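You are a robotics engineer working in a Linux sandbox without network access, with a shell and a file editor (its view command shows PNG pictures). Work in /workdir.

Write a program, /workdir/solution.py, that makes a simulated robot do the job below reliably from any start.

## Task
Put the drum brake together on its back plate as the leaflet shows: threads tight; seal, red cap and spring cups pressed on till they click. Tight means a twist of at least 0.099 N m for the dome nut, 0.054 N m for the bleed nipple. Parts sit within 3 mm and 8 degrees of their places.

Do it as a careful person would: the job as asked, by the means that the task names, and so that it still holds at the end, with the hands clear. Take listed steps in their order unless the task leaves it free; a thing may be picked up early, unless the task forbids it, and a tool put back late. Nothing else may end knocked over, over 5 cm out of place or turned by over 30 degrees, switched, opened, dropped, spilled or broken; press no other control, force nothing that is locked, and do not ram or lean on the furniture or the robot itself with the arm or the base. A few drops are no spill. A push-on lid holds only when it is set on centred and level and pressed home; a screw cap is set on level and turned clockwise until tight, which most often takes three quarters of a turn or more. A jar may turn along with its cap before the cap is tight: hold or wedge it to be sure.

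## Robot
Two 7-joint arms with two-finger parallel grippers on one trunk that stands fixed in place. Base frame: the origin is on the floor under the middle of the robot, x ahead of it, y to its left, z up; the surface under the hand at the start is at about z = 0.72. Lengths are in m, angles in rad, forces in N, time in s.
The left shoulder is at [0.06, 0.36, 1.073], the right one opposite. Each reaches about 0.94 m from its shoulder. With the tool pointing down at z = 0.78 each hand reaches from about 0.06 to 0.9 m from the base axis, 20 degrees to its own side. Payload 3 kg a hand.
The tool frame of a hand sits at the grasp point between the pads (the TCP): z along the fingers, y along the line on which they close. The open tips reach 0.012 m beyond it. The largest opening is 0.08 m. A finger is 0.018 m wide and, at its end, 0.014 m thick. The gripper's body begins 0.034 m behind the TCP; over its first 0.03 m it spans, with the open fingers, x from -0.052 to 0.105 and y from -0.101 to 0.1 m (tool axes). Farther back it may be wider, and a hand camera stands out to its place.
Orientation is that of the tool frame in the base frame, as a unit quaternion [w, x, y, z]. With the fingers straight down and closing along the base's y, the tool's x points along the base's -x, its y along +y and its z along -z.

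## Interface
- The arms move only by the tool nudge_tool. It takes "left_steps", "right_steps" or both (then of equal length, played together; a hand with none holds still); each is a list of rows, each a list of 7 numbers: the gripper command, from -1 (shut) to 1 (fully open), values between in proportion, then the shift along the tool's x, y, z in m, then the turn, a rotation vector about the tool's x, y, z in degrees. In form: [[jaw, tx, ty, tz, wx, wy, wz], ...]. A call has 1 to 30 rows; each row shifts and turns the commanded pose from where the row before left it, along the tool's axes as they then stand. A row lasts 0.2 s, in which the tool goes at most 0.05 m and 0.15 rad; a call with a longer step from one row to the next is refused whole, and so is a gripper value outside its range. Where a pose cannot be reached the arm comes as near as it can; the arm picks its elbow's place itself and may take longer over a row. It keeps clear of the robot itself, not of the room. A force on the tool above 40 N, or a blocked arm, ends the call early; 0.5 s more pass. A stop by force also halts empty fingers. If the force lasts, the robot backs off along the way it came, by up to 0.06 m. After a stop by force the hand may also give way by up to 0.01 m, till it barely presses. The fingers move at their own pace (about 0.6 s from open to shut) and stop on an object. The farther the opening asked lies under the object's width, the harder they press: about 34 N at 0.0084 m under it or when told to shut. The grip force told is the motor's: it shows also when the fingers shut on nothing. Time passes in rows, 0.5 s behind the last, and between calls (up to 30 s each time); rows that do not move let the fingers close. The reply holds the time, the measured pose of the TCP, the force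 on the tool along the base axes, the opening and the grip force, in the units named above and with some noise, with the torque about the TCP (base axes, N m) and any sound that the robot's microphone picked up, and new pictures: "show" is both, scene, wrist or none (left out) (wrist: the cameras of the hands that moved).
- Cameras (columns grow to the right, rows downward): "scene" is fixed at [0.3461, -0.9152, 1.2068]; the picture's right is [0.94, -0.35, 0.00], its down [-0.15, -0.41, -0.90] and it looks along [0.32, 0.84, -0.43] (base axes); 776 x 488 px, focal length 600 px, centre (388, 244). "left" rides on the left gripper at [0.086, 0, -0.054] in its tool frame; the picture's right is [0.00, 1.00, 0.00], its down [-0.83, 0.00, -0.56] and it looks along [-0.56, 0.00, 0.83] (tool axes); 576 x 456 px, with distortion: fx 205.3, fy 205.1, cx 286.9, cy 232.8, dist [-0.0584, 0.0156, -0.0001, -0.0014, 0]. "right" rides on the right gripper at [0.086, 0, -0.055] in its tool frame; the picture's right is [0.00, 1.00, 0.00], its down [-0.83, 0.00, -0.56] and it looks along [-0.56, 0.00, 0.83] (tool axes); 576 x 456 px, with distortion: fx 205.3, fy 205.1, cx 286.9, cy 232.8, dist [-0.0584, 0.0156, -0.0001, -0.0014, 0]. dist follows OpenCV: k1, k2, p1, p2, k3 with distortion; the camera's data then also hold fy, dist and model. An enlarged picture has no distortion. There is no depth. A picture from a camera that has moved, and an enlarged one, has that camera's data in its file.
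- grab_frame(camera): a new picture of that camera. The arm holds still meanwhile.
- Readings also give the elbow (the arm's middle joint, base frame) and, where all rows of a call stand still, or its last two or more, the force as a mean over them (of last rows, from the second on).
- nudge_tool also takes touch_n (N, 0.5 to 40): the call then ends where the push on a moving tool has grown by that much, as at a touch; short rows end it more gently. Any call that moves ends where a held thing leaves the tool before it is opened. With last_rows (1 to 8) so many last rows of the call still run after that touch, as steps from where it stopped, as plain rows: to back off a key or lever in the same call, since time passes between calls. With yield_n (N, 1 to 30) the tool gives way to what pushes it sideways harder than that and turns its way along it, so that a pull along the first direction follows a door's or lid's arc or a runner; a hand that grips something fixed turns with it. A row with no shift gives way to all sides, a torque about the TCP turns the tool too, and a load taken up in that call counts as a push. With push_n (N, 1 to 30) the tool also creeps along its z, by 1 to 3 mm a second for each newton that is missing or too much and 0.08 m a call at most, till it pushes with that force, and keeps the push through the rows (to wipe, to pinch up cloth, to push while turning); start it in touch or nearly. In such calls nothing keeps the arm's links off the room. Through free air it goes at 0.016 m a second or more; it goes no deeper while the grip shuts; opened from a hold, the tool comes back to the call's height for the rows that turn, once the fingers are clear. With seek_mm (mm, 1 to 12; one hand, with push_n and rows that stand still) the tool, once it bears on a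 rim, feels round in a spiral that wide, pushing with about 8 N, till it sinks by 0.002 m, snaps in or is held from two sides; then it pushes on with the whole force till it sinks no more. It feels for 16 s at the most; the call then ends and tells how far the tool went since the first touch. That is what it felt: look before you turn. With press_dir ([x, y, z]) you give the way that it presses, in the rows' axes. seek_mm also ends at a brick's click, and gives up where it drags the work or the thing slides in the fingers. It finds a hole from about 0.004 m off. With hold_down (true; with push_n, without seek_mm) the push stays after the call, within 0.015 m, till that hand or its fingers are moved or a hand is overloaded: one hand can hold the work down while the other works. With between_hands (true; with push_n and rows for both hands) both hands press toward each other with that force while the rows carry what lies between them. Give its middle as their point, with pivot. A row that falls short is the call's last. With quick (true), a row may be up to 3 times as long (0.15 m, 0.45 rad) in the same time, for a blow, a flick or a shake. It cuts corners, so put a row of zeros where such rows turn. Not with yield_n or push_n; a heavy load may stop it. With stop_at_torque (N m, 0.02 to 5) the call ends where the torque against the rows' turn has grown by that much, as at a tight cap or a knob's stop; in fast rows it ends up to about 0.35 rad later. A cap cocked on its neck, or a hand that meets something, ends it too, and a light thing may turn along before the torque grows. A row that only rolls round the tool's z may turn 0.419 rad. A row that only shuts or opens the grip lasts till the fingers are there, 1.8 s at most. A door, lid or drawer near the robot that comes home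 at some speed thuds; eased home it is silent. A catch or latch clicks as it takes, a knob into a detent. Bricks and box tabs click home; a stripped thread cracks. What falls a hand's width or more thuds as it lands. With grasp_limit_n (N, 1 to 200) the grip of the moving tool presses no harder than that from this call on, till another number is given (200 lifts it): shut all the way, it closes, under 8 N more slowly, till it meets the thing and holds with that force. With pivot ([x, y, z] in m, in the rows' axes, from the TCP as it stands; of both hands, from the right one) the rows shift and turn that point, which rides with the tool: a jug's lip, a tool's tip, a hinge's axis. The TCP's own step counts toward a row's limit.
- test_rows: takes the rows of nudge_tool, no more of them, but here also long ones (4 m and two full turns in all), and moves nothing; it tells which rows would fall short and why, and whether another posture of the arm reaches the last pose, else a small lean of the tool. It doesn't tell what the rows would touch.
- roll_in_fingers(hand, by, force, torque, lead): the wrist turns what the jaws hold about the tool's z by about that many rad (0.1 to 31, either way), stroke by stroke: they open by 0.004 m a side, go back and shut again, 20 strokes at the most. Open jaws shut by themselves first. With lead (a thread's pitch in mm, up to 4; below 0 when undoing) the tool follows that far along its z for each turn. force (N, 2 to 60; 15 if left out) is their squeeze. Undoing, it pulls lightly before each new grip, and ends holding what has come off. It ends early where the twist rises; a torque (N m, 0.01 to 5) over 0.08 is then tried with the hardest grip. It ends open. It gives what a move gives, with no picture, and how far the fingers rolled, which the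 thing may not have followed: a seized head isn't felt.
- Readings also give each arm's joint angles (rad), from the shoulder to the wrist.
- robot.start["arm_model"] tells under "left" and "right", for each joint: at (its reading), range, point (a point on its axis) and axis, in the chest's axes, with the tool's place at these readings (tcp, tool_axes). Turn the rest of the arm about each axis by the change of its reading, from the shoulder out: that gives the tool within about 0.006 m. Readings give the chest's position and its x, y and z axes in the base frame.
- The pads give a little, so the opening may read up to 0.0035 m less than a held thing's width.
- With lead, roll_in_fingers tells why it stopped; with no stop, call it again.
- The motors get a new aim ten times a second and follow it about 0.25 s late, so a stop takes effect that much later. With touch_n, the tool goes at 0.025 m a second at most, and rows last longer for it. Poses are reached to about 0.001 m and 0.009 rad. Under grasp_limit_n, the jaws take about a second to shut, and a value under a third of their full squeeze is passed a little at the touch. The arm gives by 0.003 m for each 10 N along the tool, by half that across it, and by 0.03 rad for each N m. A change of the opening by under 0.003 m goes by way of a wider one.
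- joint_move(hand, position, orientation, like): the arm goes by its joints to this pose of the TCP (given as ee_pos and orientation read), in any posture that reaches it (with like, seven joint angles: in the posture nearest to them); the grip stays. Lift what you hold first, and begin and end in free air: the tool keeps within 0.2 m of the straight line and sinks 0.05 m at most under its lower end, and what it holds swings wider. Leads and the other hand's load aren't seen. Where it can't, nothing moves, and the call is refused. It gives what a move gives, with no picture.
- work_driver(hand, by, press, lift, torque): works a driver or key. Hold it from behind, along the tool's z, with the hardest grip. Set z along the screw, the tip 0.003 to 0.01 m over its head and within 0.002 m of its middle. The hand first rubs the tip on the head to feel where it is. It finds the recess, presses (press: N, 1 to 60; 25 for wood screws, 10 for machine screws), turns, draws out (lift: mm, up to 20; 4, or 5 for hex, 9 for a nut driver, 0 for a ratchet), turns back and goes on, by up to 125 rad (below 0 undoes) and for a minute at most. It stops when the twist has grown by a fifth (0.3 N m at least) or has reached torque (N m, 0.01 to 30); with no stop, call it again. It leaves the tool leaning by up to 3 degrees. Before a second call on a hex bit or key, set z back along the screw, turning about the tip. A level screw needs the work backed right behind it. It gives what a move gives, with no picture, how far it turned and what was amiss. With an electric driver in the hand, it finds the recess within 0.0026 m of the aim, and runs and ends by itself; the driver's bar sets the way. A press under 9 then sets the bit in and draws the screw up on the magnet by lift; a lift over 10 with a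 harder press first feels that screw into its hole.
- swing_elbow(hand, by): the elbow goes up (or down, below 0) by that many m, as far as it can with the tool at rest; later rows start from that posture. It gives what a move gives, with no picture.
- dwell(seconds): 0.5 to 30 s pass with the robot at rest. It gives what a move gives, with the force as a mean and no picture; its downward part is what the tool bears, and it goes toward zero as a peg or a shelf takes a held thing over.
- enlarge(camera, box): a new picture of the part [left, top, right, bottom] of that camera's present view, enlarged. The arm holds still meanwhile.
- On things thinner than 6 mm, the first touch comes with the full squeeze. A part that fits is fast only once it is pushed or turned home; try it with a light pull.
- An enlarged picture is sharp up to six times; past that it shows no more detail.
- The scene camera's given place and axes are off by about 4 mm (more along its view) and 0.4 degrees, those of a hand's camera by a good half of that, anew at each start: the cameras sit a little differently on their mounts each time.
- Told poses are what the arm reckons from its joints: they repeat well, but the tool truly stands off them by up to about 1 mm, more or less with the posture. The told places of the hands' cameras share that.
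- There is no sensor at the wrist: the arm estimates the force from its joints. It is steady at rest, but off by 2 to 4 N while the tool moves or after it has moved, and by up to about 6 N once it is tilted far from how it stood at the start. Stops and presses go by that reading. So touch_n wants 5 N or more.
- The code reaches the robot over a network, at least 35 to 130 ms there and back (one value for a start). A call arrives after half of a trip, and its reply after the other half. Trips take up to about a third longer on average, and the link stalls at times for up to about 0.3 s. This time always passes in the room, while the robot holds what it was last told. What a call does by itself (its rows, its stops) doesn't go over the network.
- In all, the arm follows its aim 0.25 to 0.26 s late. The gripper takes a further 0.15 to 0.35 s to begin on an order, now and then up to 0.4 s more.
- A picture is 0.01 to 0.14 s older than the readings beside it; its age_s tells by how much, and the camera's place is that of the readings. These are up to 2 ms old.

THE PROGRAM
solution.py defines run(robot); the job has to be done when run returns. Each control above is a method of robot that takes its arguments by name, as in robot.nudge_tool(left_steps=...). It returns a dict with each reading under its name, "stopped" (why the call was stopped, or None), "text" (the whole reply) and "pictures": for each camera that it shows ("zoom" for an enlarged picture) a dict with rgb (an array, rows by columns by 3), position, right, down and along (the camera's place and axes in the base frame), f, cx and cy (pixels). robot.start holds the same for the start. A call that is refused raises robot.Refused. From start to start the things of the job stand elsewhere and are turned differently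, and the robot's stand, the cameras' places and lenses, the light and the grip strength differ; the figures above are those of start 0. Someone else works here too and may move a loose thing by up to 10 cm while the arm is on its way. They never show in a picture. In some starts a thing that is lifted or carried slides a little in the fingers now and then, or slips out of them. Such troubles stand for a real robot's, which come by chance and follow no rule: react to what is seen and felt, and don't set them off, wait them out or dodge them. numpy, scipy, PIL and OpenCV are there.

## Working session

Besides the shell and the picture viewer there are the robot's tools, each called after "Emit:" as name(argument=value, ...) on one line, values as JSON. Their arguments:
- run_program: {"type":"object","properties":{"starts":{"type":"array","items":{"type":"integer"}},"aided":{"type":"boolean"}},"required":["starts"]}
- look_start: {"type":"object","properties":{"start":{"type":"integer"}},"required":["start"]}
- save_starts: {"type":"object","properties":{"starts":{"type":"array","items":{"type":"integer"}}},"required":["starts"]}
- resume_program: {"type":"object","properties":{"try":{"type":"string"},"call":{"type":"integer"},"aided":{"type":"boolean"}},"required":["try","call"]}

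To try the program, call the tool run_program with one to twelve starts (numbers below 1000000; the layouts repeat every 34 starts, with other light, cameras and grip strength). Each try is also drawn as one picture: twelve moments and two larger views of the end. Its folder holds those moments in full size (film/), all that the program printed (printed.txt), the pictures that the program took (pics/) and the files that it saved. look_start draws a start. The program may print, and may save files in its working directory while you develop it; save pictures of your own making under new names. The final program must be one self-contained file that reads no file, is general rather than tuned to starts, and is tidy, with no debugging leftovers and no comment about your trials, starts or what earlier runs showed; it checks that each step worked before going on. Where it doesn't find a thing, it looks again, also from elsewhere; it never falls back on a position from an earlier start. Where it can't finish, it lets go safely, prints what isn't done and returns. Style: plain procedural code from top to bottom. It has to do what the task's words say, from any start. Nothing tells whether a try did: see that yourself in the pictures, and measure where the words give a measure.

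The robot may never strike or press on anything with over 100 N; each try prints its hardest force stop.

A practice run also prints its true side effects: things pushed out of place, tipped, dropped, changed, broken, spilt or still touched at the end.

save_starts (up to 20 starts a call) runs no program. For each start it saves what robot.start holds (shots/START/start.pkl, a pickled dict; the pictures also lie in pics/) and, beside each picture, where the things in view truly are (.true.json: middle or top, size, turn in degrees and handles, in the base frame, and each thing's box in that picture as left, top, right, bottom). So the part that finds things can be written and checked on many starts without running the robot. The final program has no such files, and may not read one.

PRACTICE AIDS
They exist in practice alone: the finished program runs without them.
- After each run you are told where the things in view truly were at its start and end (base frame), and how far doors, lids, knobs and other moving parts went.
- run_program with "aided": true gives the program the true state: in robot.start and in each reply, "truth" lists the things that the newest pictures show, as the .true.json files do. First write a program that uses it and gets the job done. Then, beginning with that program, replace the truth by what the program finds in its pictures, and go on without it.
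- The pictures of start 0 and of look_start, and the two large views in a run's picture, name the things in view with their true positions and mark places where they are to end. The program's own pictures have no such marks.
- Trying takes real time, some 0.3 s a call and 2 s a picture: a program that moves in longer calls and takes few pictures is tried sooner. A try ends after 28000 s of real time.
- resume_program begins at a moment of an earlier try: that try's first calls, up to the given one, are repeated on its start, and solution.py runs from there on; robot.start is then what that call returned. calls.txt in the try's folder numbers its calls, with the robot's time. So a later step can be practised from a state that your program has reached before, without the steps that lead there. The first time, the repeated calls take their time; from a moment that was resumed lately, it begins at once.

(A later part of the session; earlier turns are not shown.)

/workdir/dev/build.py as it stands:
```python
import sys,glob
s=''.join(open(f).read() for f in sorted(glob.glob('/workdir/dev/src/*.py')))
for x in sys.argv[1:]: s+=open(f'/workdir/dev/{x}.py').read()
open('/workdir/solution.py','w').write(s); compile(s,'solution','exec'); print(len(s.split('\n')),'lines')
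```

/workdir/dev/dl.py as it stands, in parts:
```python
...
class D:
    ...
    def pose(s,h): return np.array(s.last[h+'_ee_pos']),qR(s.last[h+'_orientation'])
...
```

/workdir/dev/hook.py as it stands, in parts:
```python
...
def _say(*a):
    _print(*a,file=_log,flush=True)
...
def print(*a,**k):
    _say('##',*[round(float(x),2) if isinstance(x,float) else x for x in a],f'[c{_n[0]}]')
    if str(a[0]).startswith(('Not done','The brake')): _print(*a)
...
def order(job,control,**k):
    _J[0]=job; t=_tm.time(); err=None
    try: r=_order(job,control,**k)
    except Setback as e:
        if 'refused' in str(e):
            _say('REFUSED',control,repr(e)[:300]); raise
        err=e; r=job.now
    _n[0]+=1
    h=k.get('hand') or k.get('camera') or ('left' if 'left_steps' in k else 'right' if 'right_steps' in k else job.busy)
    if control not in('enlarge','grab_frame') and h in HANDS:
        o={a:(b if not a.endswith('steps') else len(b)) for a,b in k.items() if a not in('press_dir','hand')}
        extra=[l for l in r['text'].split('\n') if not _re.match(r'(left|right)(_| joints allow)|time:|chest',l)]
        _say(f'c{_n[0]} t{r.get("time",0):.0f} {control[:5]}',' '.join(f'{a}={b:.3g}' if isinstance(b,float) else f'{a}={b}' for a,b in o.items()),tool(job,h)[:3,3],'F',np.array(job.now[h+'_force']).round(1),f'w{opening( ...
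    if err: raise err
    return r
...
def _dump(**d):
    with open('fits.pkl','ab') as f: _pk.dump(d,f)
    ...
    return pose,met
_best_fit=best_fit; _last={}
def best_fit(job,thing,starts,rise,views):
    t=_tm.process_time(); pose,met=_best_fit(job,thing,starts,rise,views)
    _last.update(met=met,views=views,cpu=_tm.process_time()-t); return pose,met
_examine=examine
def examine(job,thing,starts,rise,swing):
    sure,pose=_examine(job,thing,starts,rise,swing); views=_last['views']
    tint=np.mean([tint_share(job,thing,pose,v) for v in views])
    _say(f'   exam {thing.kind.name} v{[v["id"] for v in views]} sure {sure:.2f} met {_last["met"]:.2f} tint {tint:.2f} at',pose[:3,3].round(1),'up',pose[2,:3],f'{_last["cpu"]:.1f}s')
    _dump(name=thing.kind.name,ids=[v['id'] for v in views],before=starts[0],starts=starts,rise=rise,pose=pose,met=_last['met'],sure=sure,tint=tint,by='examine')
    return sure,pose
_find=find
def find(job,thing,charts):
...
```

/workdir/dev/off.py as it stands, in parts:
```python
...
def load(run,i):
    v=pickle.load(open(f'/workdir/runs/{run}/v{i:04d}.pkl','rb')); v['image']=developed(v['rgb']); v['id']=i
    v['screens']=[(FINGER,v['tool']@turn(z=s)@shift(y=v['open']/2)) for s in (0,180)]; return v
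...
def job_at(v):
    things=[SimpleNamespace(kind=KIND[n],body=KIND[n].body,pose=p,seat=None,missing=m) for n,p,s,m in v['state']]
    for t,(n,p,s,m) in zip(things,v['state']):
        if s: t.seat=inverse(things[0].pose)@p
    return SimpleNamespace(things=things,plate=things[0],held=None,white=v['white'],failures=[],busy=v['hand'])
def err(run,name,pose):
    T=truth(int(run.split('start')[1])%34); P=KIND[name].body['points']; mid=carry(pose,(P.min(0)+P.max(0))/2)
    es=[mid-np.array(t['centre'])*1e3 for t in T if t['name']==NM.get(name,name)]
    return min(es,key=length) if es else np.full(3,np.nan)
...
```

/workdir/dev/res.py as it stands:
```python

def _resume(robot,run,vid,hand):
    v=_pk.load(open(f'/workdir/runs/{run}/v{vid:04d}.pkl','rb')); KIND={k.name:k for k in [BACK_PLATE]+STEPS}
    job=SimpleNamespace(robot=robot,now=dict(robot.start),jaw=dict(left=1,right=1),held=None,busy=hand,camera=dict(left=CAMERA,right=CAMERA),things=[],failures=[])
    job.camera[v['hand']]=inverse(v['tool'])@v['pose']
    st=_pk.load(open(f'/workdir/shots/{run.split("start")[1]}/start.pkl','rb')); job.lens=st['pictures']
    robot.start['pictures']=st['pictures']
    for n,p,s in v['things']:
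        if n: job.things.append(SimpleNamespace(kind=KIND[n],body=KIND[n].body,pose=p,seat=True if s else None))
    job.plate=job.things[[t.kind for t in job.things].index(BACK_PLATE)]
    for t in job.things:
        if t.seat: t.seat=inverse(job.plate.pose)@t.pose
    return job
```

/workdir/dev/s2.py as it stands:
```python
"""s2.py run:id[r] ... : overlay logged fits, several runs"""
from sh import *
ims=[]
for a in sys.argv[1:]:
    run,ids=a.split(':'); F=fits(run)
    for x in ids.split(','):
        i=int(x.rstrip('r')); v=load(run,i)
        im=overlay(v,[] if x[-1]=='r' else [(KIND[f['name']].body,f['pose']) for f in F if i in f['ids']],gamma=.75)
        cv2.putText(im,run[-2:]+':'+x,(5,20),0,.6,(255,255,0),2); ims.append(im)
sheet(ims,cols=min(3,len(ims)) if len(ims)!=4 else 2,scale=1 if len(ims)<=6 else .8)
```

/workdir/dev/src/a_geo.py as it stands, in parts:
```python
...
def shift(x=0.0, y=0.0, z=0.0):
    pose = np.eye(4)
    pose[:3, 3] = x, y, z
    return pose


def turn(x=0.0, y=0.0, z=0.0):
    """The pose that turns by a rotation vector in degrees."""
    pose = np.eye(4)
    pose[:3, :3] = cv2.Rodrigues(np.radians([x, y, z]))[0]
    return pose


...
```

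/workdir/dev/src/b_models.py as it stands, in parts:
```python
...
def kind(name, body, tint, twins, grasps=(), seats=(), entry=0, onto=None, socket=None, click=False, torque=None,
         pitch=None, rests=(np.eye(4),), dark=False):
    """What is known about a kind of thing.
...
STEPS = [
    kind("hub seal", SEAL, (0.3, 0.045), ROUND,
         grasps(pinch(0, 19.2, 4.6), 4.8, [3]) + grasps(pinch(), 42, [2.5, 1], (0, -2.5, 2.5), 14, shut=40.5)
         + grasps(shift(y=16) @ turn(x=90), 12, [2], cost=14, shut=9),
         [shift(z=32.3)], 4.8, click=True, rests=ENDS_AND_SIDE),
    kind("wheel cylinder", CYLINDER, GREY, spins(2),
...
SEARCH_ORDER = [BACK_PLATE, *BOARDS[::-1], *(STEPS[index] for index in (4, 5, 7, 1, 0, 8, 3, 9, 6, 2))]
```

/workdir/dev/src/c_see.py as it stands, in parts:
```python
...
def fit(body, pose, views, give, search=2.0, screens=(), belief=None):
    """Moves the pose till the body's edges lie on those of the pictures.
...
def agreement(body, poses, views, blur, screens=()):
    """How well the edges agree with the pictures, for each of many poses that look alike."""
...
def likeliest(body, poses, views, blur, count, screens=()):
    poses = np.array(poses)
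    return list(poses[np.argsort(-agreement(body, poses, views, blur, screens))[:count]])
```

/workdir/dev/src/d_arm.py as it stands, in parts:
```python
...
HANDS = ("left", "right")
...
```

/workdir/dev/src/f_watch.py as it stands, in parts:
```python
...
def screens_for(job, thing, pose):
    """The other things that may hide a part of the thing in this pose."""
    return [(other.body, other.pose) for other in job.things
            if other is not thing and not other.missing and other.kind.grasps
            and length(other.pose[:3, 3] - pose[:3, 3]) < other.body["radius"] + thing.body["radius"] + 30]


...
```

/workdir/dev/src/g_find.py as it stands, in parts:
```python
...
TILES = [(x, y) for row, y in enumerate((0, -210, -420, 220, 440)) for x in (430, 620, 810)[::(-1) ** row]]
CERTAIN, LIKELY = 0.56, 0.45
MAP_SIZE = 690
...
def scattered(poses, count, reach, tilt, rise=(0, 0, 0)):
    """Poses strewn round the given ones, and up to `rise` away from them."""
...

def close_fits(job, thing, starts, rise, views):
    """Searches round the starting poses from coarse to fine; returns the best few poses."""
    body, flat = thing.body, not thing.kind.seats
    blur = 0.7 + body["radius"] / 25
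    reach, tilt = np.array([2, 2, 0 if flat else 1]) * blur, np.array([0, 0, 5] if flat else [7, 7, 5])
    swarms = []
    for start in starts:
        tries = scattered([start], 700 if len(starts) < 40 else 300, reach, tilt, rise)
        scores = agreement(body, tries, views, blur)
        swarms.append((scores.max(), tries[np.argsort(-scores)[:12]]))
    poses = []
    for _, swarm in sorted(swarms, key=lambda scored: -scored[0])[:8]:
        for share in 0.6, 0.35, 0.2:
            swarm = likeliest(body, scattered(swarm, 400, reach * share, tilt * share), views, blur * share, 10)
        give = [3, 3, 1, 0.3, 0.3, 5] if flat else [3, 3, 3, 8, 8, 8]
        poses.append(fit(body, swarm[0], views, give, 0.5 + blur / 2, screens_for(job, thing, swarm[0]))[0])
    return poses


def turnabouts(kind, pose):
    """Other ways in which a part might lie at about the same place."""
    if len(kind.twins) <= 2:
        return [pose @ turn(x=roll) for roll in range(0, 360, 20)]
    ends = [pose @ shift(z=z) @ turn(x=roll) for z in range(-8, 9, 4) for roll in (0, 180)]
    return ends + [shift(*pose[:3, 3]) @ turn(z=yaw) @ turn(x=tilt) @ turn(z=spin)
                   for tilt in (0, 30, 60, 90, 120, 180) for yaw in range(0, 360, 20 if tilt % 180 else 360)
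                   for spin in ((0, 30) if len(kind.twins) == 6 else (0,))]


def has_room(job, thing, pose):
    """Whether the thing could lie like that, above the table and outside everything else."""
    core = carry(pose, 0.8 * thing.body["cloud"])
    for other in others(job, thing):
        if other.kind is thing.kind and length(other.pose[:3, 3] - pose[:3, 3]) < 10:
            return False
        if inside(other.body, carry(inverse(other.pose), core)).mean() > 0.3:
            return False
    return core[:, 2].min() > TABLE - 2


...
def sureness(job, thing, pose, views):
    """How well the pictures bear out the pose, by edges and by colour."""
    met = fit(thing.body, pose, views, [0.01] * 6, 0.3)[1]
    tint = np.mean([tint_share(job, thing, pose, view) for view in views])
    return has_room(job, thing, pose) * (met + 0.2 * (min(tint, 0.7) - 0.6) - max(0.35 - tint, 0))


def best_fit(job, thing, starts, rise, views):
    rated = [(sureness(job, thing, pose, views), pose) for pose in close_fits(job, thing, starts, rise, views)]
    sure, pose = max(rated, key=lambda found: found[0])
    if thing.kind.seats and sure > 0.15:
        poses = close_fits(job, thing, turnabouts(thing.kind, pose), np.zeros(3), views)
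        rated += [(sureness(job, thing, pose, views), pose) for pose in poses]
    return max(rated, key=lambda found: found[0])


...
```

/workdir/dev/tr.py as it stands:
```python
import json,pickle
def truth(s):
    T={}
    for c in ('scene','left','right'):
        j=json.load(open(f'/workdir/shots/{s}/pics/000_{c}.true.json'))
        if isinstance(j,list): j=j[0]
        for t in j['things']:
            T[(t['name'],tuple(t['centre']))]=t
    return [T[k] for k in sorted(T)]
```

View /workdir/dev/m.png

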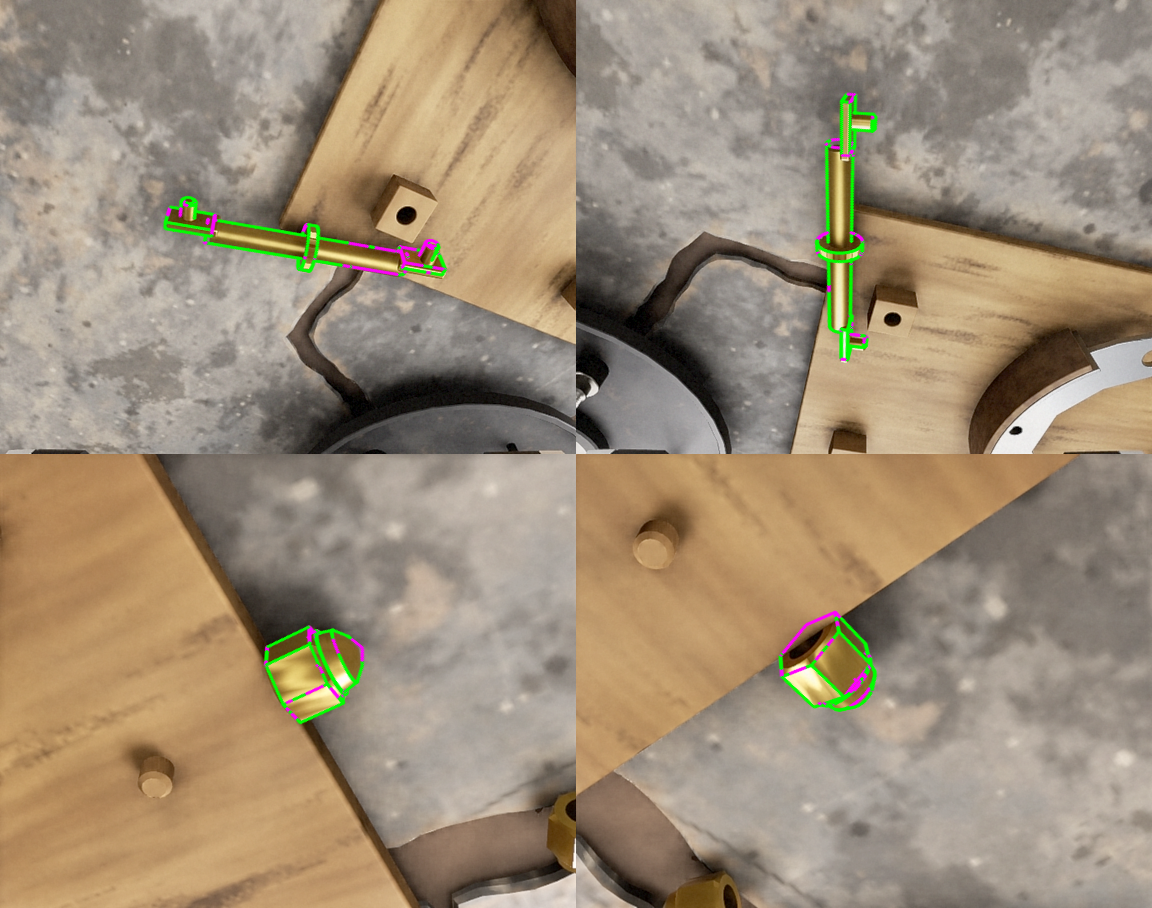

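```bash
cd /workdir/dev; python3 - <<'EOF'
s=open('src/g_find.py').read()
a=s.index('def close_fits('); b=s.index('def has_room(')
s=s[:a]+'''def close_fits(job, thing, starts, rise, views):
    """Searches round the starting poses from coarse to fine; returns the best few poses."""
    body, flat = thing.body, not thing.kind.seats
    blur = 0.7 + body["radius"] / 25
    reach, tilt = np.array([2, 2, 0 if flat else 1]) * blur, np.array([0, 0, 5] if flat else [7, 7, 5])
    swarms = []
    for start in starts:
        tries = scattered([start], 700, reach, tilt, rise)
        scores = agreement(body, tries, views, blur)
        swarms.append((scores.max(), tries[np.argsort(-scores)[:12]]))
    poses = []
    for _, swarm in sorted(swarms, key=lambda scored: -scored[0])[:8]:
        for share in 0.6, 0.35, 0.2:
            swarm = likeliest(body, scattered(swarm, 400, reach * share, tilt * share), views, blur * share, 10)
        give = [3, 3, 1, 0.3, 0.3, 5] if flat else [3, 3, 3, 8, 8, 8]
        poses.append(fit(body, swarm[0], views, give, 0.5 + blur / 2, screens_for(job, thing, swarm[0]))[0])
    return poses


def turnabouts(kind, pose):
    """Other ways in which a part might lie at about the same place."""
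    if len(kind.twins) <= 2:
        return [pose @ turn(x=roll) for roll in range(0, 360, 20)]
    ends = [pose @ shift(z=z) @ turn(x=roll) for z in (-7, 0, 7) for roll in (0, 180)]
    return ends + [shift(*pose[:3, 3]) @ turn(z=yaw) @ turn(x=tilt) @ turn(z=spin)
                   for tilt, pitch in ((0, 360), (45, 45), (90, 30), (135, 90), (180, 360))
                   for yaw in range(0, 360, pitch) for spin in ((0, 30) if len(kind.twins) == 6 else (0,))]


def turned_fits(thing, pose, views):
    """The best few poses that come of turning the thing about."""
    blur = 0.8 + thing.body["radius"] / 100
    starts = [likeliest(thing.body, scattered([start], 500, 2.8, 1), views, blur, 1)[0]
              for start in turnabouts(thing.kind, pose)]
    fits = [fit(thing.body, start, views, [3, 3, 3, 8, 8, 8], 2 * blur - 0.3) for start in starts]
    return [pose for pose, _ in sorted(fits, key=lambda found: -found[1])[:6]]


'''+s[b:]
s=s.replace('''        poses = close_fits(job, thing, turnabouts(thing.kind, pose), np.zeros(3), views)
        rated += [(sureness(job, thing, pose, views), pose) for pose in poses]
''','''        rated += [(sureness(job, thing, other, views), other) for other in turned_fits(thing, pose, views)]
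''')
s=s.replace("    if thing.kind.seats and sure > 0.15:","    if thing.kind.seats and 0.15 < sure < 0.64:")
open('src/g_find.py','w').write(s)
EOF
cat > t35.py <<'EOF'
from off import *
for a in sys.argv[1:]:
    s,i=a.split(':'); run='020_start'+s
    f=[f for f in fits(run) if f['by']=='examine' and f['ids'][0]==int(i)][0]
    views=[load(run,i) for i in f['ids']]; job=job_at(views[0]); th=[t for t in job.things if t.kind.name==f['name'] and t.missing][0]
    t=time.process_time(); sure,pose=best_fit(job,th,f['starts'],f['rise'],views)
    print(a,f['name'],f'{sure:.2f}',err(run,f['name'],pose),pose[2,:3],f'{time.process_time()-t:.1f}s')
EOF
export OMP_NUM_THREADS=1 OPENBLAS_NUM_THREADS=1; python3 t35.py 7:123 17:308 17:294 17:322 18:286 18:272 & python3 t35.py 7:274 2:135 1:224 14:239 4:106 18:187; wait
```

```text
7:274 dome nut 0.46 [-0.13 -0.68  1.9 ] [-0.02  0.02  1.  ] 7.2s
2:135 wheel cylinder 0.23 [-2.2  -0.53  0.05] [-0.09 -0.01  1.  ] 4.2s
1:224 spring cup 0.38 [185.2  359.97  -3.79] [0.06 1.   0.01] 2.4s
14:239 spring cup 0.34 [-318.04  -25.78    7.07] [0.08 0.96 0.26] 2.3s
4:106 anchor link 0.51 [358.04 488.88 -14.19] [ 0.06 -0.65  0.76] 2.9s
18:187 steady spring 0.53 [-0.32  0.1   0.28] [-0.11 -0.99 -0.04] 4.5s
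7:123 adjuster strut 0.56 [-0.76 -0.01  0.14] [ 0.03 -0.99 -0.13] 4.3s
17:308 dome nut 0.55 [-0.42  0.3  -0.18] [ 0.41  0.91 -0.04] 5.1s
17:294 dome nut 0.49 [-0.31  0.47 -0.25] [ 0.4   0.92 -0.03] 7.5s
17:322 dome nut 0.58 [-0.2   0.18 -0.46] [ 0.41  0.91 -0.04] 4.2s
18:286 dome nut 0.59 [ 1.68 -0.22  0.82] [-0.01  1.   -0.03] 4.7s
18:272 dome nut 0.60 [ 1.73 -0.08 -0.02] [-0.    1.   -0.03] 4.9s
```

```bash
cd /workdir/dev; python3 - <<'EOF'
s=open('src/g_find.py').read()
s=s.replace("    if thing.kind.seats and 0.15 < sure < 0.64:","    if 0.15 < sure < 0.64 and any(abs(rest[2, 2]) < 0.9 for rest in thing.kind.rests):")
s=s.replace("CERTAIN, LIKELY = 0.56, 0.45","CERTAIN, LIKELY = 0.5, 0.43")
open('src/g_find.py','w').write(s)
s=open('hook.py').read()
a=s.index('_best_fit=best_fit'); b=s.index('_find=find')
s=s[:a]+'''_best_fit=best_fit
def best_fit(job,thing,starts,rise,views):
    t=_tm.process_time(); sure,pose=_best_fit(job,thing,starts,rise,views)
    _say(f'   exam {thing.kind.name} v{[v["id"] for v in views]} sure {sure:.2f} at',pose[:3,3].round(1),'up',pose[2,:3],f'{_tm.process_time()-t:.1f}s')
    _dump(name=thing.kind.name,ids=[v['id'] for v in views],before=starts[0],starts=starts,rise=rise,pose=pose,met=sure,sure=sure,by='examine')
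    return sure,pose
_persist=persist
def persist(job,step,tries):
    _pk.dump(dict(things=[(t.kind.name,t.pose,t.seat,t.missing) for t in job.things],camera=job.camera,white=job.white,jaw=job.jaw,busy=job.busy),open(f'st{_n[0]:04d}.pkl','wb'))
    return _persist(job,step,tries)
'''+s[b:]
open('hook.py','w').write(s)
open('res.py','w').write('''
# ======== resume from a dumped state
def _run(robot):
    name,call=open('/workdir/dev/resume.txt').read().split(); _n[0]=int(call)
    S=_pk.load(open(f'/workdir/runs/{name}/st{int(call):04d}.pkl','rb')); K={k.name:k for k in SEARCH_ORDER}
    things=[SimpleNamespace(kind=K[n],body=K[n].body,pose=p,seat=s,missing=m) for n,p,s,m in S['things']]
    job=SimpleNamespace(robot=robot,now=dict(robot.start),jaw=S['jaw'],busy=S['busy'],held=None,camera=S['camera'],white=S['white'],things=things,plate=things[0],failures=[])
    robot.start['pictures']={h:_pk.load(open(f'/workdir/shots/{int(name.split("start")[1])%34}/start.pkl','rb'))['pictures'][h] for h in HANDS}
    _J[0]=job
    to_fit=[(kind,seat) for kind in STEPS for seat in kind.seats][sum(t.seat is not None for t in things):]
    if len(to_fit)==14: persist(job,bring_plate,6)
    while to_fit and persist(job,partial(fit_part,kind=to_fit[0][0],seat=to_fit[0][1]),7): to_fit.pop(0)
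    persist(job,retire,2); print("Not done:",[k.name for k,_ in to_fit])
''')
EOF
cat > lg.sh <<'EOF'
for d in /workdir/runs/$1_start*; do echo "--- ${d##*/}"; grep '^##' $d/log.txt | cut -c4-${2:-120} | sed 's/^== \(.* \)\?\([a-z]*\) \[.*\] \[c/==\2[/; s/Setback: the //; s/ \[c/[/' | tr '\n' ' ' ; echo; done
EOF
python3 build.py hook
```

```text
1790 lines
```

Emit:
run_program(starts=[0,5,7,14])

```text
start 0: the program ran to its end; ended at 1446 s after 656 calls; force stops 0; side effects: none; picture: runs/021_start0/film.png
truly, at the start (base frame, m): brake back plate middle [0.681, -0.092, 0.75], turned 95.0 degrees; brake shoe middle [0.576, 0.311, 0.744], turned 84.0 degrees; steady spring middle [0.655, -0.332, 0.736], turned -26.0 degrees; brake shoe middle [0.566, 0.219, 0.744], turned -96.0 degrees; steady spring middle [0.483, -0.062, 0.727], turned -6.0 degrees; adjuster strut middle [0.531, 0.04, 0.729], turned 19.0 degrees; anchor link middle [0.594, -0.449, 0.741], turned -92.0 degrees; wheel cylinder middle [0.467, -0.205, 0.742], turned -165.0 degrees; dome nut middle [0.483, -0.148, 0.728], turned 121.0 degrees; spring cup middle [0.536, -0.395, 0.739], turned -92.0 degrees; dome nut middle [0.645, -0.263, 0.737], turned 8.0 degrees; spring cup middle [0.534, -0.457, 0.739], turned -92.0 degrees; bleed nipple middle [0.448, -0.385, 0.731], turned -38.0 degrees; dust cap middle [0.809, -0.448, 0.727], turned -2.0 degrees; hub seal middle [0.444, -0.011, 0.726], turned 166.0 degrees; spring board middle [0.597, -0.366, 0.729], turned -92.0 degrees
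truly, at the end (base frame, m): brake back plate middle [0.612, -0.063, 0.75], turned 94.0 degrees; brake shoe middle [0.619, -0.109, 0.757], turned -85.0 degrees; steady spring middle [0.607, 0.003, 0.766], turned 7.0 degrees; brake shoe middle [0.611, -0.017, 0.757], turned 94.0 degrees; steady spring middle [0.618, -0.129, 0.766], turned 60.0 degrees; adjuster strut middle [0.579, -0.066, 0.763], turned -85.0 degrees; anchor link middle [0.675, -0.057, 0.761], turned 93.0 degrees; wheel cylinder middle [0.549, -0.068, 0.756], turned -87.0 degrees; dome nut middle [0.674, -0.037, 0.771], turned -18.0 degrees; spring cup middle [0.618, -0.128, 0.777], turned -79.0 degrees; dome nut middle [0.677, -0.079, 0.771], turned -134.0 degrees; spring cup middle [0.607, 0.003, 0.777], turned -26.0 degrees; bleed nipple middle [0.549, -0.068, 0.785], turned 177.0 degrees; dust cap middle [0.549, -0.068, 0.794], turned 56.0 degrees; hub seal middle [0.612, -0.063, 0.753], turned 159.0 degrees; spring board middle [0.597, -0.366, 0.729], turned -92.0 degrees
The brake is put together.

start 5: the program ran to its end; ended at 1554 s after 771 calls; force stops 0; side effects: none; picture: runs/021_start5/film.png
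truly, at the start (base frame, m): brake back plate middle [0.618, 0.065, 0.75], turned -90.0 degrees; brake shoe middle [0.523, 0.491, 0.744], turned 107.0 degrees; steady spring middle [0.804, -0.333, 0.727], turned -177.0 degrees; brake shoe middle [0.55, 0.404, 0.744], turned -73.0 degrees; steady spring middle [0.433, -0.21, 0.727], turned 105.0 degrees; adjuster strut middle [0.502, 0.266, 0.737], turned 139.0 degrees; anchor link middle [0.605, -0.283, 0.741], turned -90.0 degrees; wheel cylinder middle [0.693, -0.375, 0.742], turned 167.0 degrees; dome nut middle [0.813, -0.063, 0.728], turned -81.0 degrees; spring cup middle [0.545, -0.231, 0.739], turned -90.0 degrees; dome nut middle [0.482, 0.005, 0.728], turned -112.0 degrees; spring cup middle [0.545, -0.293, 0.739], turned -90.0 degrees; bleed nipple middle [0.547, -0.135, 0.74], turned 107.0 degrees; dust cap middle [0.493, -0.38, 0.727], turned 72.0 degrees; hub seal middle [0.826, 0.024, 0.726], turned 108.0 degrees; spring board middle [0.605, -0.2, 0.729], turned -90.0 degrees
truly, at the end (base frame, m): brake back plate middle [0.614, 0.062, 0.75], turned -93.0 degrees; brake shoe middle [0.614, 0.108, 0.757], turned 87.0 degrees; steady spring middle [0.609, -0.004, 0.766], turned -129.0 degrees; brake shoe middle [0.608, 0.016, 0.757], turned -94.0 degrees; steady spring middle [0.618, 0.128, 0.766], turned 116.0 degrees; adjuster strut middle [0.648, 0.06, 0.763], turned -94.0 degrees; anchor link middle [0.551, 0.065, 0.761], turned -94.0 degrees; wheel cylinder middle [0.678, 0.059, 0.756], turned -95.0 degrees; dome nut middle [0.55, 0.045, 0.771], turned 157.0 degrees; spring cup middle [0.617, 0.128, 0.777], turned -71.0 degrees; dome nut middle [0.552, 0.086, 0.771], turned 158.0 degrees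; spring cup middle [0.611, -0.004, 0.777], turned -100.0 degrees; bleed nipple middle [0.678, 0.059, 0.785], turned -132.0 degrees; dust cap middle [0.678, 0.059, 0.794], turned 122.0 degrees; hub seal middle [0.614, 0.062, 0.753], turned 77.0 degrees; shoe board middle [0.549, 0.407, 0.731], turned -73.0 degrees
The brake is put together.

start 7: the program ran to its end; ended at 1456 s after 685 calls; force stops 0; side effects: none; picture: runs/021_start7/film.png
truly, at the start (base frame, m): brake back plate middle [0.668, 0.0, 0.75], turned -93.0 degrees; brake shoe middle [0.593, 0.36, 0.744], turned 91.0 degrees; steady spring middle [0.368, -0.31, 0.727], turned -50.0 degrees; brake shoe middle [0.593, 0.268, 0.744], turned -90.0 degrees; steady spring middle [0.694, -0.293, 0.736], turned -157.0 degrees; adjuster strut middle [0.513, 0.134, 0.739], turned -168.0 degrees; anchor link middle [0.605, -0.383, 0.741], turned -90.0 degrees; wheel cylinder middle [0.62, -0.154, 0.742], turned 6.0 degrees; dome nut middle [0.741, -0.459, 0.728], turned 161.0 degrees; spring cup middle [0.545, -0.331, 0.739], turned -90.0 degrees; dome nut middle [0.432, -0.134, 0.728], turned -83.0 degrees; spring cup middle [0.545, -0.393, 0.739], turned -90.0 degrees; bleed nipple middle [0.764, -0.293, 0.731], turned -122.0 degrees; dust cap middle [0.401, -0.398, 0.727], turned -54.0 degrees; hub seal middle [0.472, -0.249, 0.726], turned -9.0 degrees; spring board middle [0.605, -0.3, 0.729], turned -90.0 degrees
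truly, at the end (base frame, m): brake back plate middle [0.639, 0.002, 0.75], turned -94.0 degrees; brake shoe middle [0.639, 0.048, 0.757], turned 86.0 degrees; steady spring middle [0.634, -0.065, 0.766], turned -31.0 degrees; brake shoe middle [0.632, -0.044, 0.757], turned -95.0 degrees; steady spring middle [0.642, 0.068, 0.766], turned -117.0 degrees; adjuster strut middle [0.672, -0.001, 0.763], turned -95.0 degrees; anchor link middle [0.576, 0.006, 0.761], turned -95.0 degrees; wheel cylinder middle [0.702, -0.003, 0.756], turned 84.0 degrees; dome nut middle [0.574, -0.014, 0.771], turned 33.0 degrees; spring cup middle [0.643, 0.068, 0.777], turned -108.0 degrees; dome nut middle [0.577, 0.027, 0.771], turned 95.0 degrees; spring cup middle [0.634, -0.064, 0.777], turned -25.0 degrees; bleed nipple middle [0.702, -0.003, 0.785], turned 49.0 degrees; dust cap middle [0.702, -0.003, 0.794], turned 5.0 degrees; hub seal middle [0.639, 0.002, 0.753], turned 8.0 degrees; spring board middle [0.605, -0.3, 0.729], turned -90.0 degrees
The brake is put together.

start 14: the program ran to its end; ended at 958 s after 285 calls; force stops 0; side effects: none; picture: runs/021_start14/film.png
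truly, at the start (base frame, m): brake back plate middle [0.776, 0.099, 0.75], turned -90.0 degrees; brake shoe middle [0.634, 0.478, 0.744], turned 102.0 degrees; steady spring middle [0.525, 0.211, 0.727], turned 111.0 degrees; brake shoe middle [0.653, 0.388, 0.744], turned -78.0 degrees; steady spring middle [0.765, -0.162, 0.736], turned -124.0 degrees; adjuster strut middle [0.652, 0.203, 0.729], turned -5.0 degrees; anchor link middle [0.705, -0.283, 0.741], turned -90.0 degrees; wheel cylinder middle [0.679, -0.372, 0.742], turned -90.0 degrees; dome nut middle [0.778, -0.062, 0.728], turned 141.0 degrees; spring cup middle [0.645, -0.231, 0.739], turned -90.0 degrees; dome nut middle [0.772, -0.381, 0.728], turned 150.0 degrees; spring cup middle [0.645, -0.293, 0.739], turned -90.0 degrees; bleed nipple middle [0.593, -0.083, 0.726], turned 147.0 degrees; dust cap middle [0.56, -0.241, 0.727], turned 24.0 degrees; hub seal middle [0.57, 0.014, 0.726], turned 87.0 degrees; shoe board middle [0.652, 0.392, 0.731], turned -78.0 degrees
truly, at the end (base frame, m): brake back plate middle [0.648, 0.038, 0.75], turned -91.0 degrees; brake shoe middle [0.634, 0.478, 0.744], turned 102.0 degrees; steady spring middle [0.525, 0.211, 0.727], turned 111.0 degrees; brake shoe middle [0.653, 0.388, 0.744], turned -78.0 degrees; steady spring middle [0.765, -0.162, 0.736], turned -124.0 degrees; adjuster strut middle [0.652, 0.203, 0.729], turned -5.0 degrees; anchor link middle [0.705, -0.283, 0.741], turned -90.0 degrees; wheel cylinder middle [0.712, 0.038, 0.756], turned -90.0 degrees; dome nut middle [0.778, -0.062, 0.728], turned 141.0 degrees; spring cup middle [0.645, -0.231, 0.739], turned -90.0 degrees; dome nut middle [0.772, -0.381, 0.728], turned 150.0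 degrees; spring cup middle [0.645, -0.293, 0.739], turned -90.0 degrees; bleed nipple middle [0.593, -0.083, 0.726], turned 147.0 degrees; dust cap middle [0.56, -0.241, 0.727], turned 24.0 degrees; hub seal middle [0.648, 0.038, 0.753], turned 96.0 degrees; shoe board middle [0.652, 0.392, 0.731], turned -78.0 degrees
Not done: bleed nipple, dust cap, brake shoe, brake shoe, anchor link, dome nut, dome nut, adjuster strut, steady spring, steady spring, spring cup, spring cup.
```

```bash
cd /workdir/dev; sh lg.sh 021; grep -n 'heard' ../runs/021_start0/log.txt | cut -c1-220
```

```text
--- 021_start0
==seal[146] ==cylinder[169] ==nipple[190] ==cap[277] ==shoe[300] ==shoe[324] ==link[347] ==nut[373] ==nut[453] ==strut[529] ==spring[554] ==spring[580] ==cup[605] ==cup[630] The brake is put together.[656] end cpu 316s sim 1446s 
--- 021_start14
restand? hub seal[152] restood True 1s[176] ==seal[193] ==cylinder[216] ==nipple[241] restand? bleed nipple[241] restood False 62s[241] bleed nipple cannot be taken hold of.[241] ==nipple[248] restand? bleed nipple[248] restood False 64s[248] bleed nipple cannot be taken hold of.[248] ==nipple[255] restand? bleed nipple[255] restood False 64s[255] bleed nipple cannot be taken hold of.[255] ==nipple[262] restand? bleed nipple[262] restood False 70s[262] bleed nipple cannot be taken hold of.[262] ==nipple[269] restand? bleed nipple[269] restood False 65s[269] bleed nipple cannot be taken hold of.[269] ==nipple[276] restand? bleed nipple[276] restood False 59s[276] bleed nipple cannot be taken hold of.[276] ==nipple[283] restand? bleed nipple[283] restood False 71s[283] bleed nipple cannot be taken hold of.[283] Not done: bleed nipple, dust cap, brake shoe, brake shoe, anchor link, dome nut, dome nut, adjuster strut, steady spr end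 cpu 763s sim 958s 
--- 021_start5
==seal[138] restand? hub seal[138] restood True 8s[158] ==cylinder[179] wheel cylinder is not on its seat.[204] ==cylinder[213] ==nipple[213] ==cap[392] ==shoe[419] ==shoe[441] ==link[462] ==nut[485] ==nut[566] ==strut[640] ==spring[667] ==spring[695] ==cup[723] ==cup[746] The brake is put together.[771] end cpu 325s sim 1554s 
--- 021_start7
==seal[149] ==cylinder[171] ==nipple[192] ==cap[283] dust cap is not where it should be.[286] ==cap[301] ==shoe[324] ==shoe[347] ==link[368] ==nut[391] ==nut[469] ==strut[546] restand? adjuster strut[546] restood True 2s[564] ==spring[586] ==spring[608] ==cup[632] ==cup[658] The brake is put together.[685] end cpu 330s sim 1456s 
149:c164 t554 nudge right_steps=8 push_n=10 [594.2 -58.2 764.9] F [-4.5 -2.8  9.5] w4.3 heard: snap
294:c295 t781 nudge right_steps=8 push_n=10 [548.7 -65.7 802.3] F [-1.  -0.1  9.4] w11.5 heard: snap
664:c625 t1400 nudge right_steps=8 push_n=15 [ 617.5 -128.7  784.4] F [-6.2 -2.4 14.7] w17.0 heard: snap
693:c650 t1436 nudge right_steps=8 push_n=15 [606.9   3.4 784.9] F [-2.3 -0.6 13.9] w17.0 heard: snap
```

View /workdir/runs/021_start0/film.png

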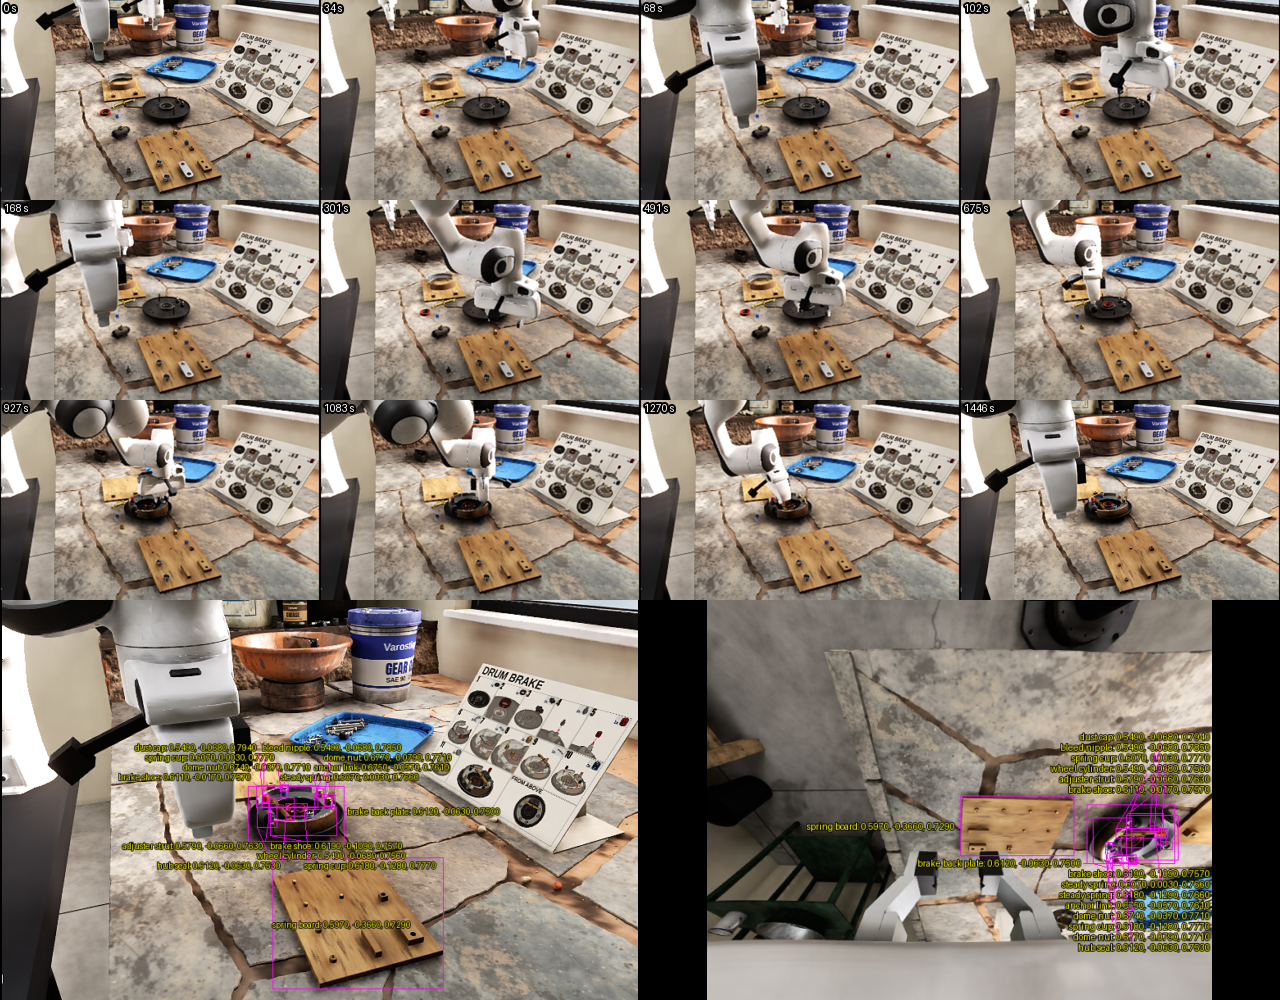

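```bash
cd /workdir/dev; awk '/== bleed/,/== dust/' ../runs/021_start0/log.txt | cut -c1-200 | sed 's/right_steps/r/;s/left_steps/l/;s/nudge //' | tail -50
```

```text
c229 t652 r=1 grasp_limit_n=20.3 [548.2 -65.9 795.2] F [-0.8 -0.9  0.4] w11.3 
c230 t656 r=23 stop_at_torque=0.0864 [548.8 -66.2 794.5] F [-1.2 -1.   0.8] w11.3 stopped in row 17 (right hand): the torque grew by the amount asked; the commanded pose is now the mea
c231 t657 r=2 [549.  -66.2 794.4] F [ 0.6 -0.4  0.5] w11.3 
c232 t658 r=2 [549.1 -66.3 794.4] F [-0.8  0.7  1.1] w11.3 
c233 t659 r=2 [549.1 -66.3 794.4] F [-0.7 -0.1  0.6] w11.3 
c234 t660 r=2 [548.8 -66.2 794.4] F [ 0.1 -1.4  0.5] w11.3 
c235 t661 r=4 stop_at_torque=0.0864 [548.8 -66.3 794.2] F [0.7 0.4 1. ] w11.3 
c236 t662 r=1 grasp_limit_n=200 [548.8 -66.4 794.1] F [ 2.  -0.7  1.8] w22.3 
c237 t666 r=12 [548.7 -66.7 795. ] F [ 0.2 -1.8  0.4] w22.3 
c238 t666 r=1 [548.7 -65.5 794.9] F [ 0.2 -3.   0.6] w22.3 
c239 t668 r=1 grasp_limit_n=20.3 [548.8 -65.6 794.8] F [-0.2 -3.2  1.1] w11.3 
c240 t674 r=23 stop_at_torque=0.0864 [548.1 -66.  794. ] F [-0.2  0.2  1.1] w11.3 
c241 t675 r=1 grasp_limit_n=200 [548.  -66.1 793.9] F [-0.1 -0.2  1.6] w22.3 
c242 t678 r=12 [548.5 -65.9 794.5] F [ 0.2 -0.7  0.5] w22.3 
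c243 t680 r=1 grasp_limit_n=20.3 [548.2 -65.7 794.5] F [ 0.4 -1.4  0.3] w11.3 
c244 t682 r=23 stop_at_torque=0.0864 [548.3 -66.  794.2] F [ 0.8 -1.   0.5] w11.3 stopped in row 8 (right hand): the torque grew by the amount asked; the commanded pose is now the meas
c245 t683 r=2 [548.6 -66.2 794.2] F [-0.6  0.2  0.6] w11.3 
c246 t684 r=2 [548.6 -66.1 794.1] F [-0.2 -0.9  0.3] w11.3 
c247 t685 r=2 [548.6 -66.1 794.1] F [ 0.  -0.2  0.2] w11.3 
c248 t686 r=2 [548.6 -66.2 794.1] F [0.7 0.2 1.1] w11.3 
c249 t690 r=13 stop_at_torque=0.0864 [548.5 -66.5 793.9] F [ 1.6  0.3 -0.5] w11.3 
c250 t691 r=1 grasp_limit_n=200 [548.5 -66.4 794.1] F [ 0.1 -0.9  0.4] w22.3 
c251 t694 r=12 [548.8 -66.6 794.2] F [ 0.5 -0.5  0.6] w22.3 
c252 t695 r=1 [548.1 -65.1 793.8] F [ 0.7 -0.9  1.8] w22.3 
c253 t696 r=1 grasp_limit_n=20.3 [548.1 -65.2 793.7] F [ 1.2 -0.5  0.8] w11.5 
c254 t702 r=23 stop_at_torque=0.0864 [548.5 -65.7 793.8] F [ 0.3 -0.7  0.7] w11.3 
c255 t703 r=1 grasp_limit_n=200 [548.6 -65.7 793.9] F [-0.2 -0.3  0.4] w22.3 
c256 t706 r=12 [548.4 -66.  794.4] F [1.6 0.3 1. ] w22.3 
c257 t707 r=1 [548.3 -65.7 793.3] F [ 0.5 -0.7 -0.2] w22.3 
c258 t708 r=1 grasp_limit_n=20.3 [548.3 -65.6 793.3] F [ 1.  -1.   0.6] w11.3 
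c259 t714 r=23 stop_at_torque=0.0864 [548.4 -65.6 793. ] F [ 0.7  0.  -0.1] w11.3 
c260 t715 r=1 grasp_limit_n=200 [548.7 -65.3 793.4] F [0.6 0.2 0.2] w22.3 
c261 t718 r=12 [548.5 -66.1 793.5] F [ 0.5 -0.2  0.2] w22.3 
c262 t719 r=1 grasp_limit_n=20.3 [548.3 -65.5 793.5] F [-0.3 -0.1  0.9] w11.3 
c263 t725 r=23 stop_at_torque=0.0864 [548.3 -65.7 792.9] F [0.4 0.1 1. ] w11.0 
c264 t726 r=1 grasp_limit_n=200 [548.5 -65.6 793.7] F [ 0.5  0.  -0.7] w22.1 
c265 t729 r=12 [548.3 -65.9 793.1] F [-0.3 -1.  -0.2] w22.1 
c266 t731 r=1 grasp_limit_n=20.3 [548.2 -65.5 793.2] F [-0.1 -0.7 -0.1] w11.0 
c267 t737 r=23 stop_at_torque=0.0864 [548.4 -65.8 792.8] F [-0.1 -0.1  0.9] w11.0 
c268 t738 r=1 grasp_limit_n=200 [548.5 -65.9 794.1] F [0.7 0.8 0.9] w22.1 
c269 t741 r=12 [548.3 -65.8 792.8] F [0.8 0.3 0.8] w22.1 
c270 t742 r=1 grasp_limit_n=20.3 [548.3 -65.5 793.5] F [1.2 0.4 0.1] w11.0 
c271 t745 r=23 stop_at_torque=0.0864 [548.5 -65.4 793.2] F [-0.5 -1.3  1.6] w11.0 stopped in row 9 (right hand): the torque grew by the amount asked; the commanded pose is now the meas
c272 t746 r=2 [548.5 -65.6 793.2] F [ 1.1  0.  -0.4] w11.3 
c273 t747 r=2 [548.5 -65.4 793.2] F [ 0.7  0.9 -0.6] w11.8 
c274 t749 r=1 grasp_limit_n=200 [548.5 -65.4 793.2] F [-0.6  0.7  1. ] w21.6 
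c275 t750 r=5 [548.3 -65.5 818.4] F [ 0.9 -0.1 -1.2] w21.6 
   fit back plate v[276, 277] sight_plate met 0.75 step [ 0.26  0.3   0.14  0.07 -0.07 -0.01] at [612.57 -62.29 719.72] 0.4s
   fit bleed nipple v[276] check_seat met 0.69 step [-0.01  0.25 -0.03  0.04  0.12 12.85] at [548.71 -65.32 783.76] 0.5s
## == dust cap [ 809. -448.  727.] [c277]
```

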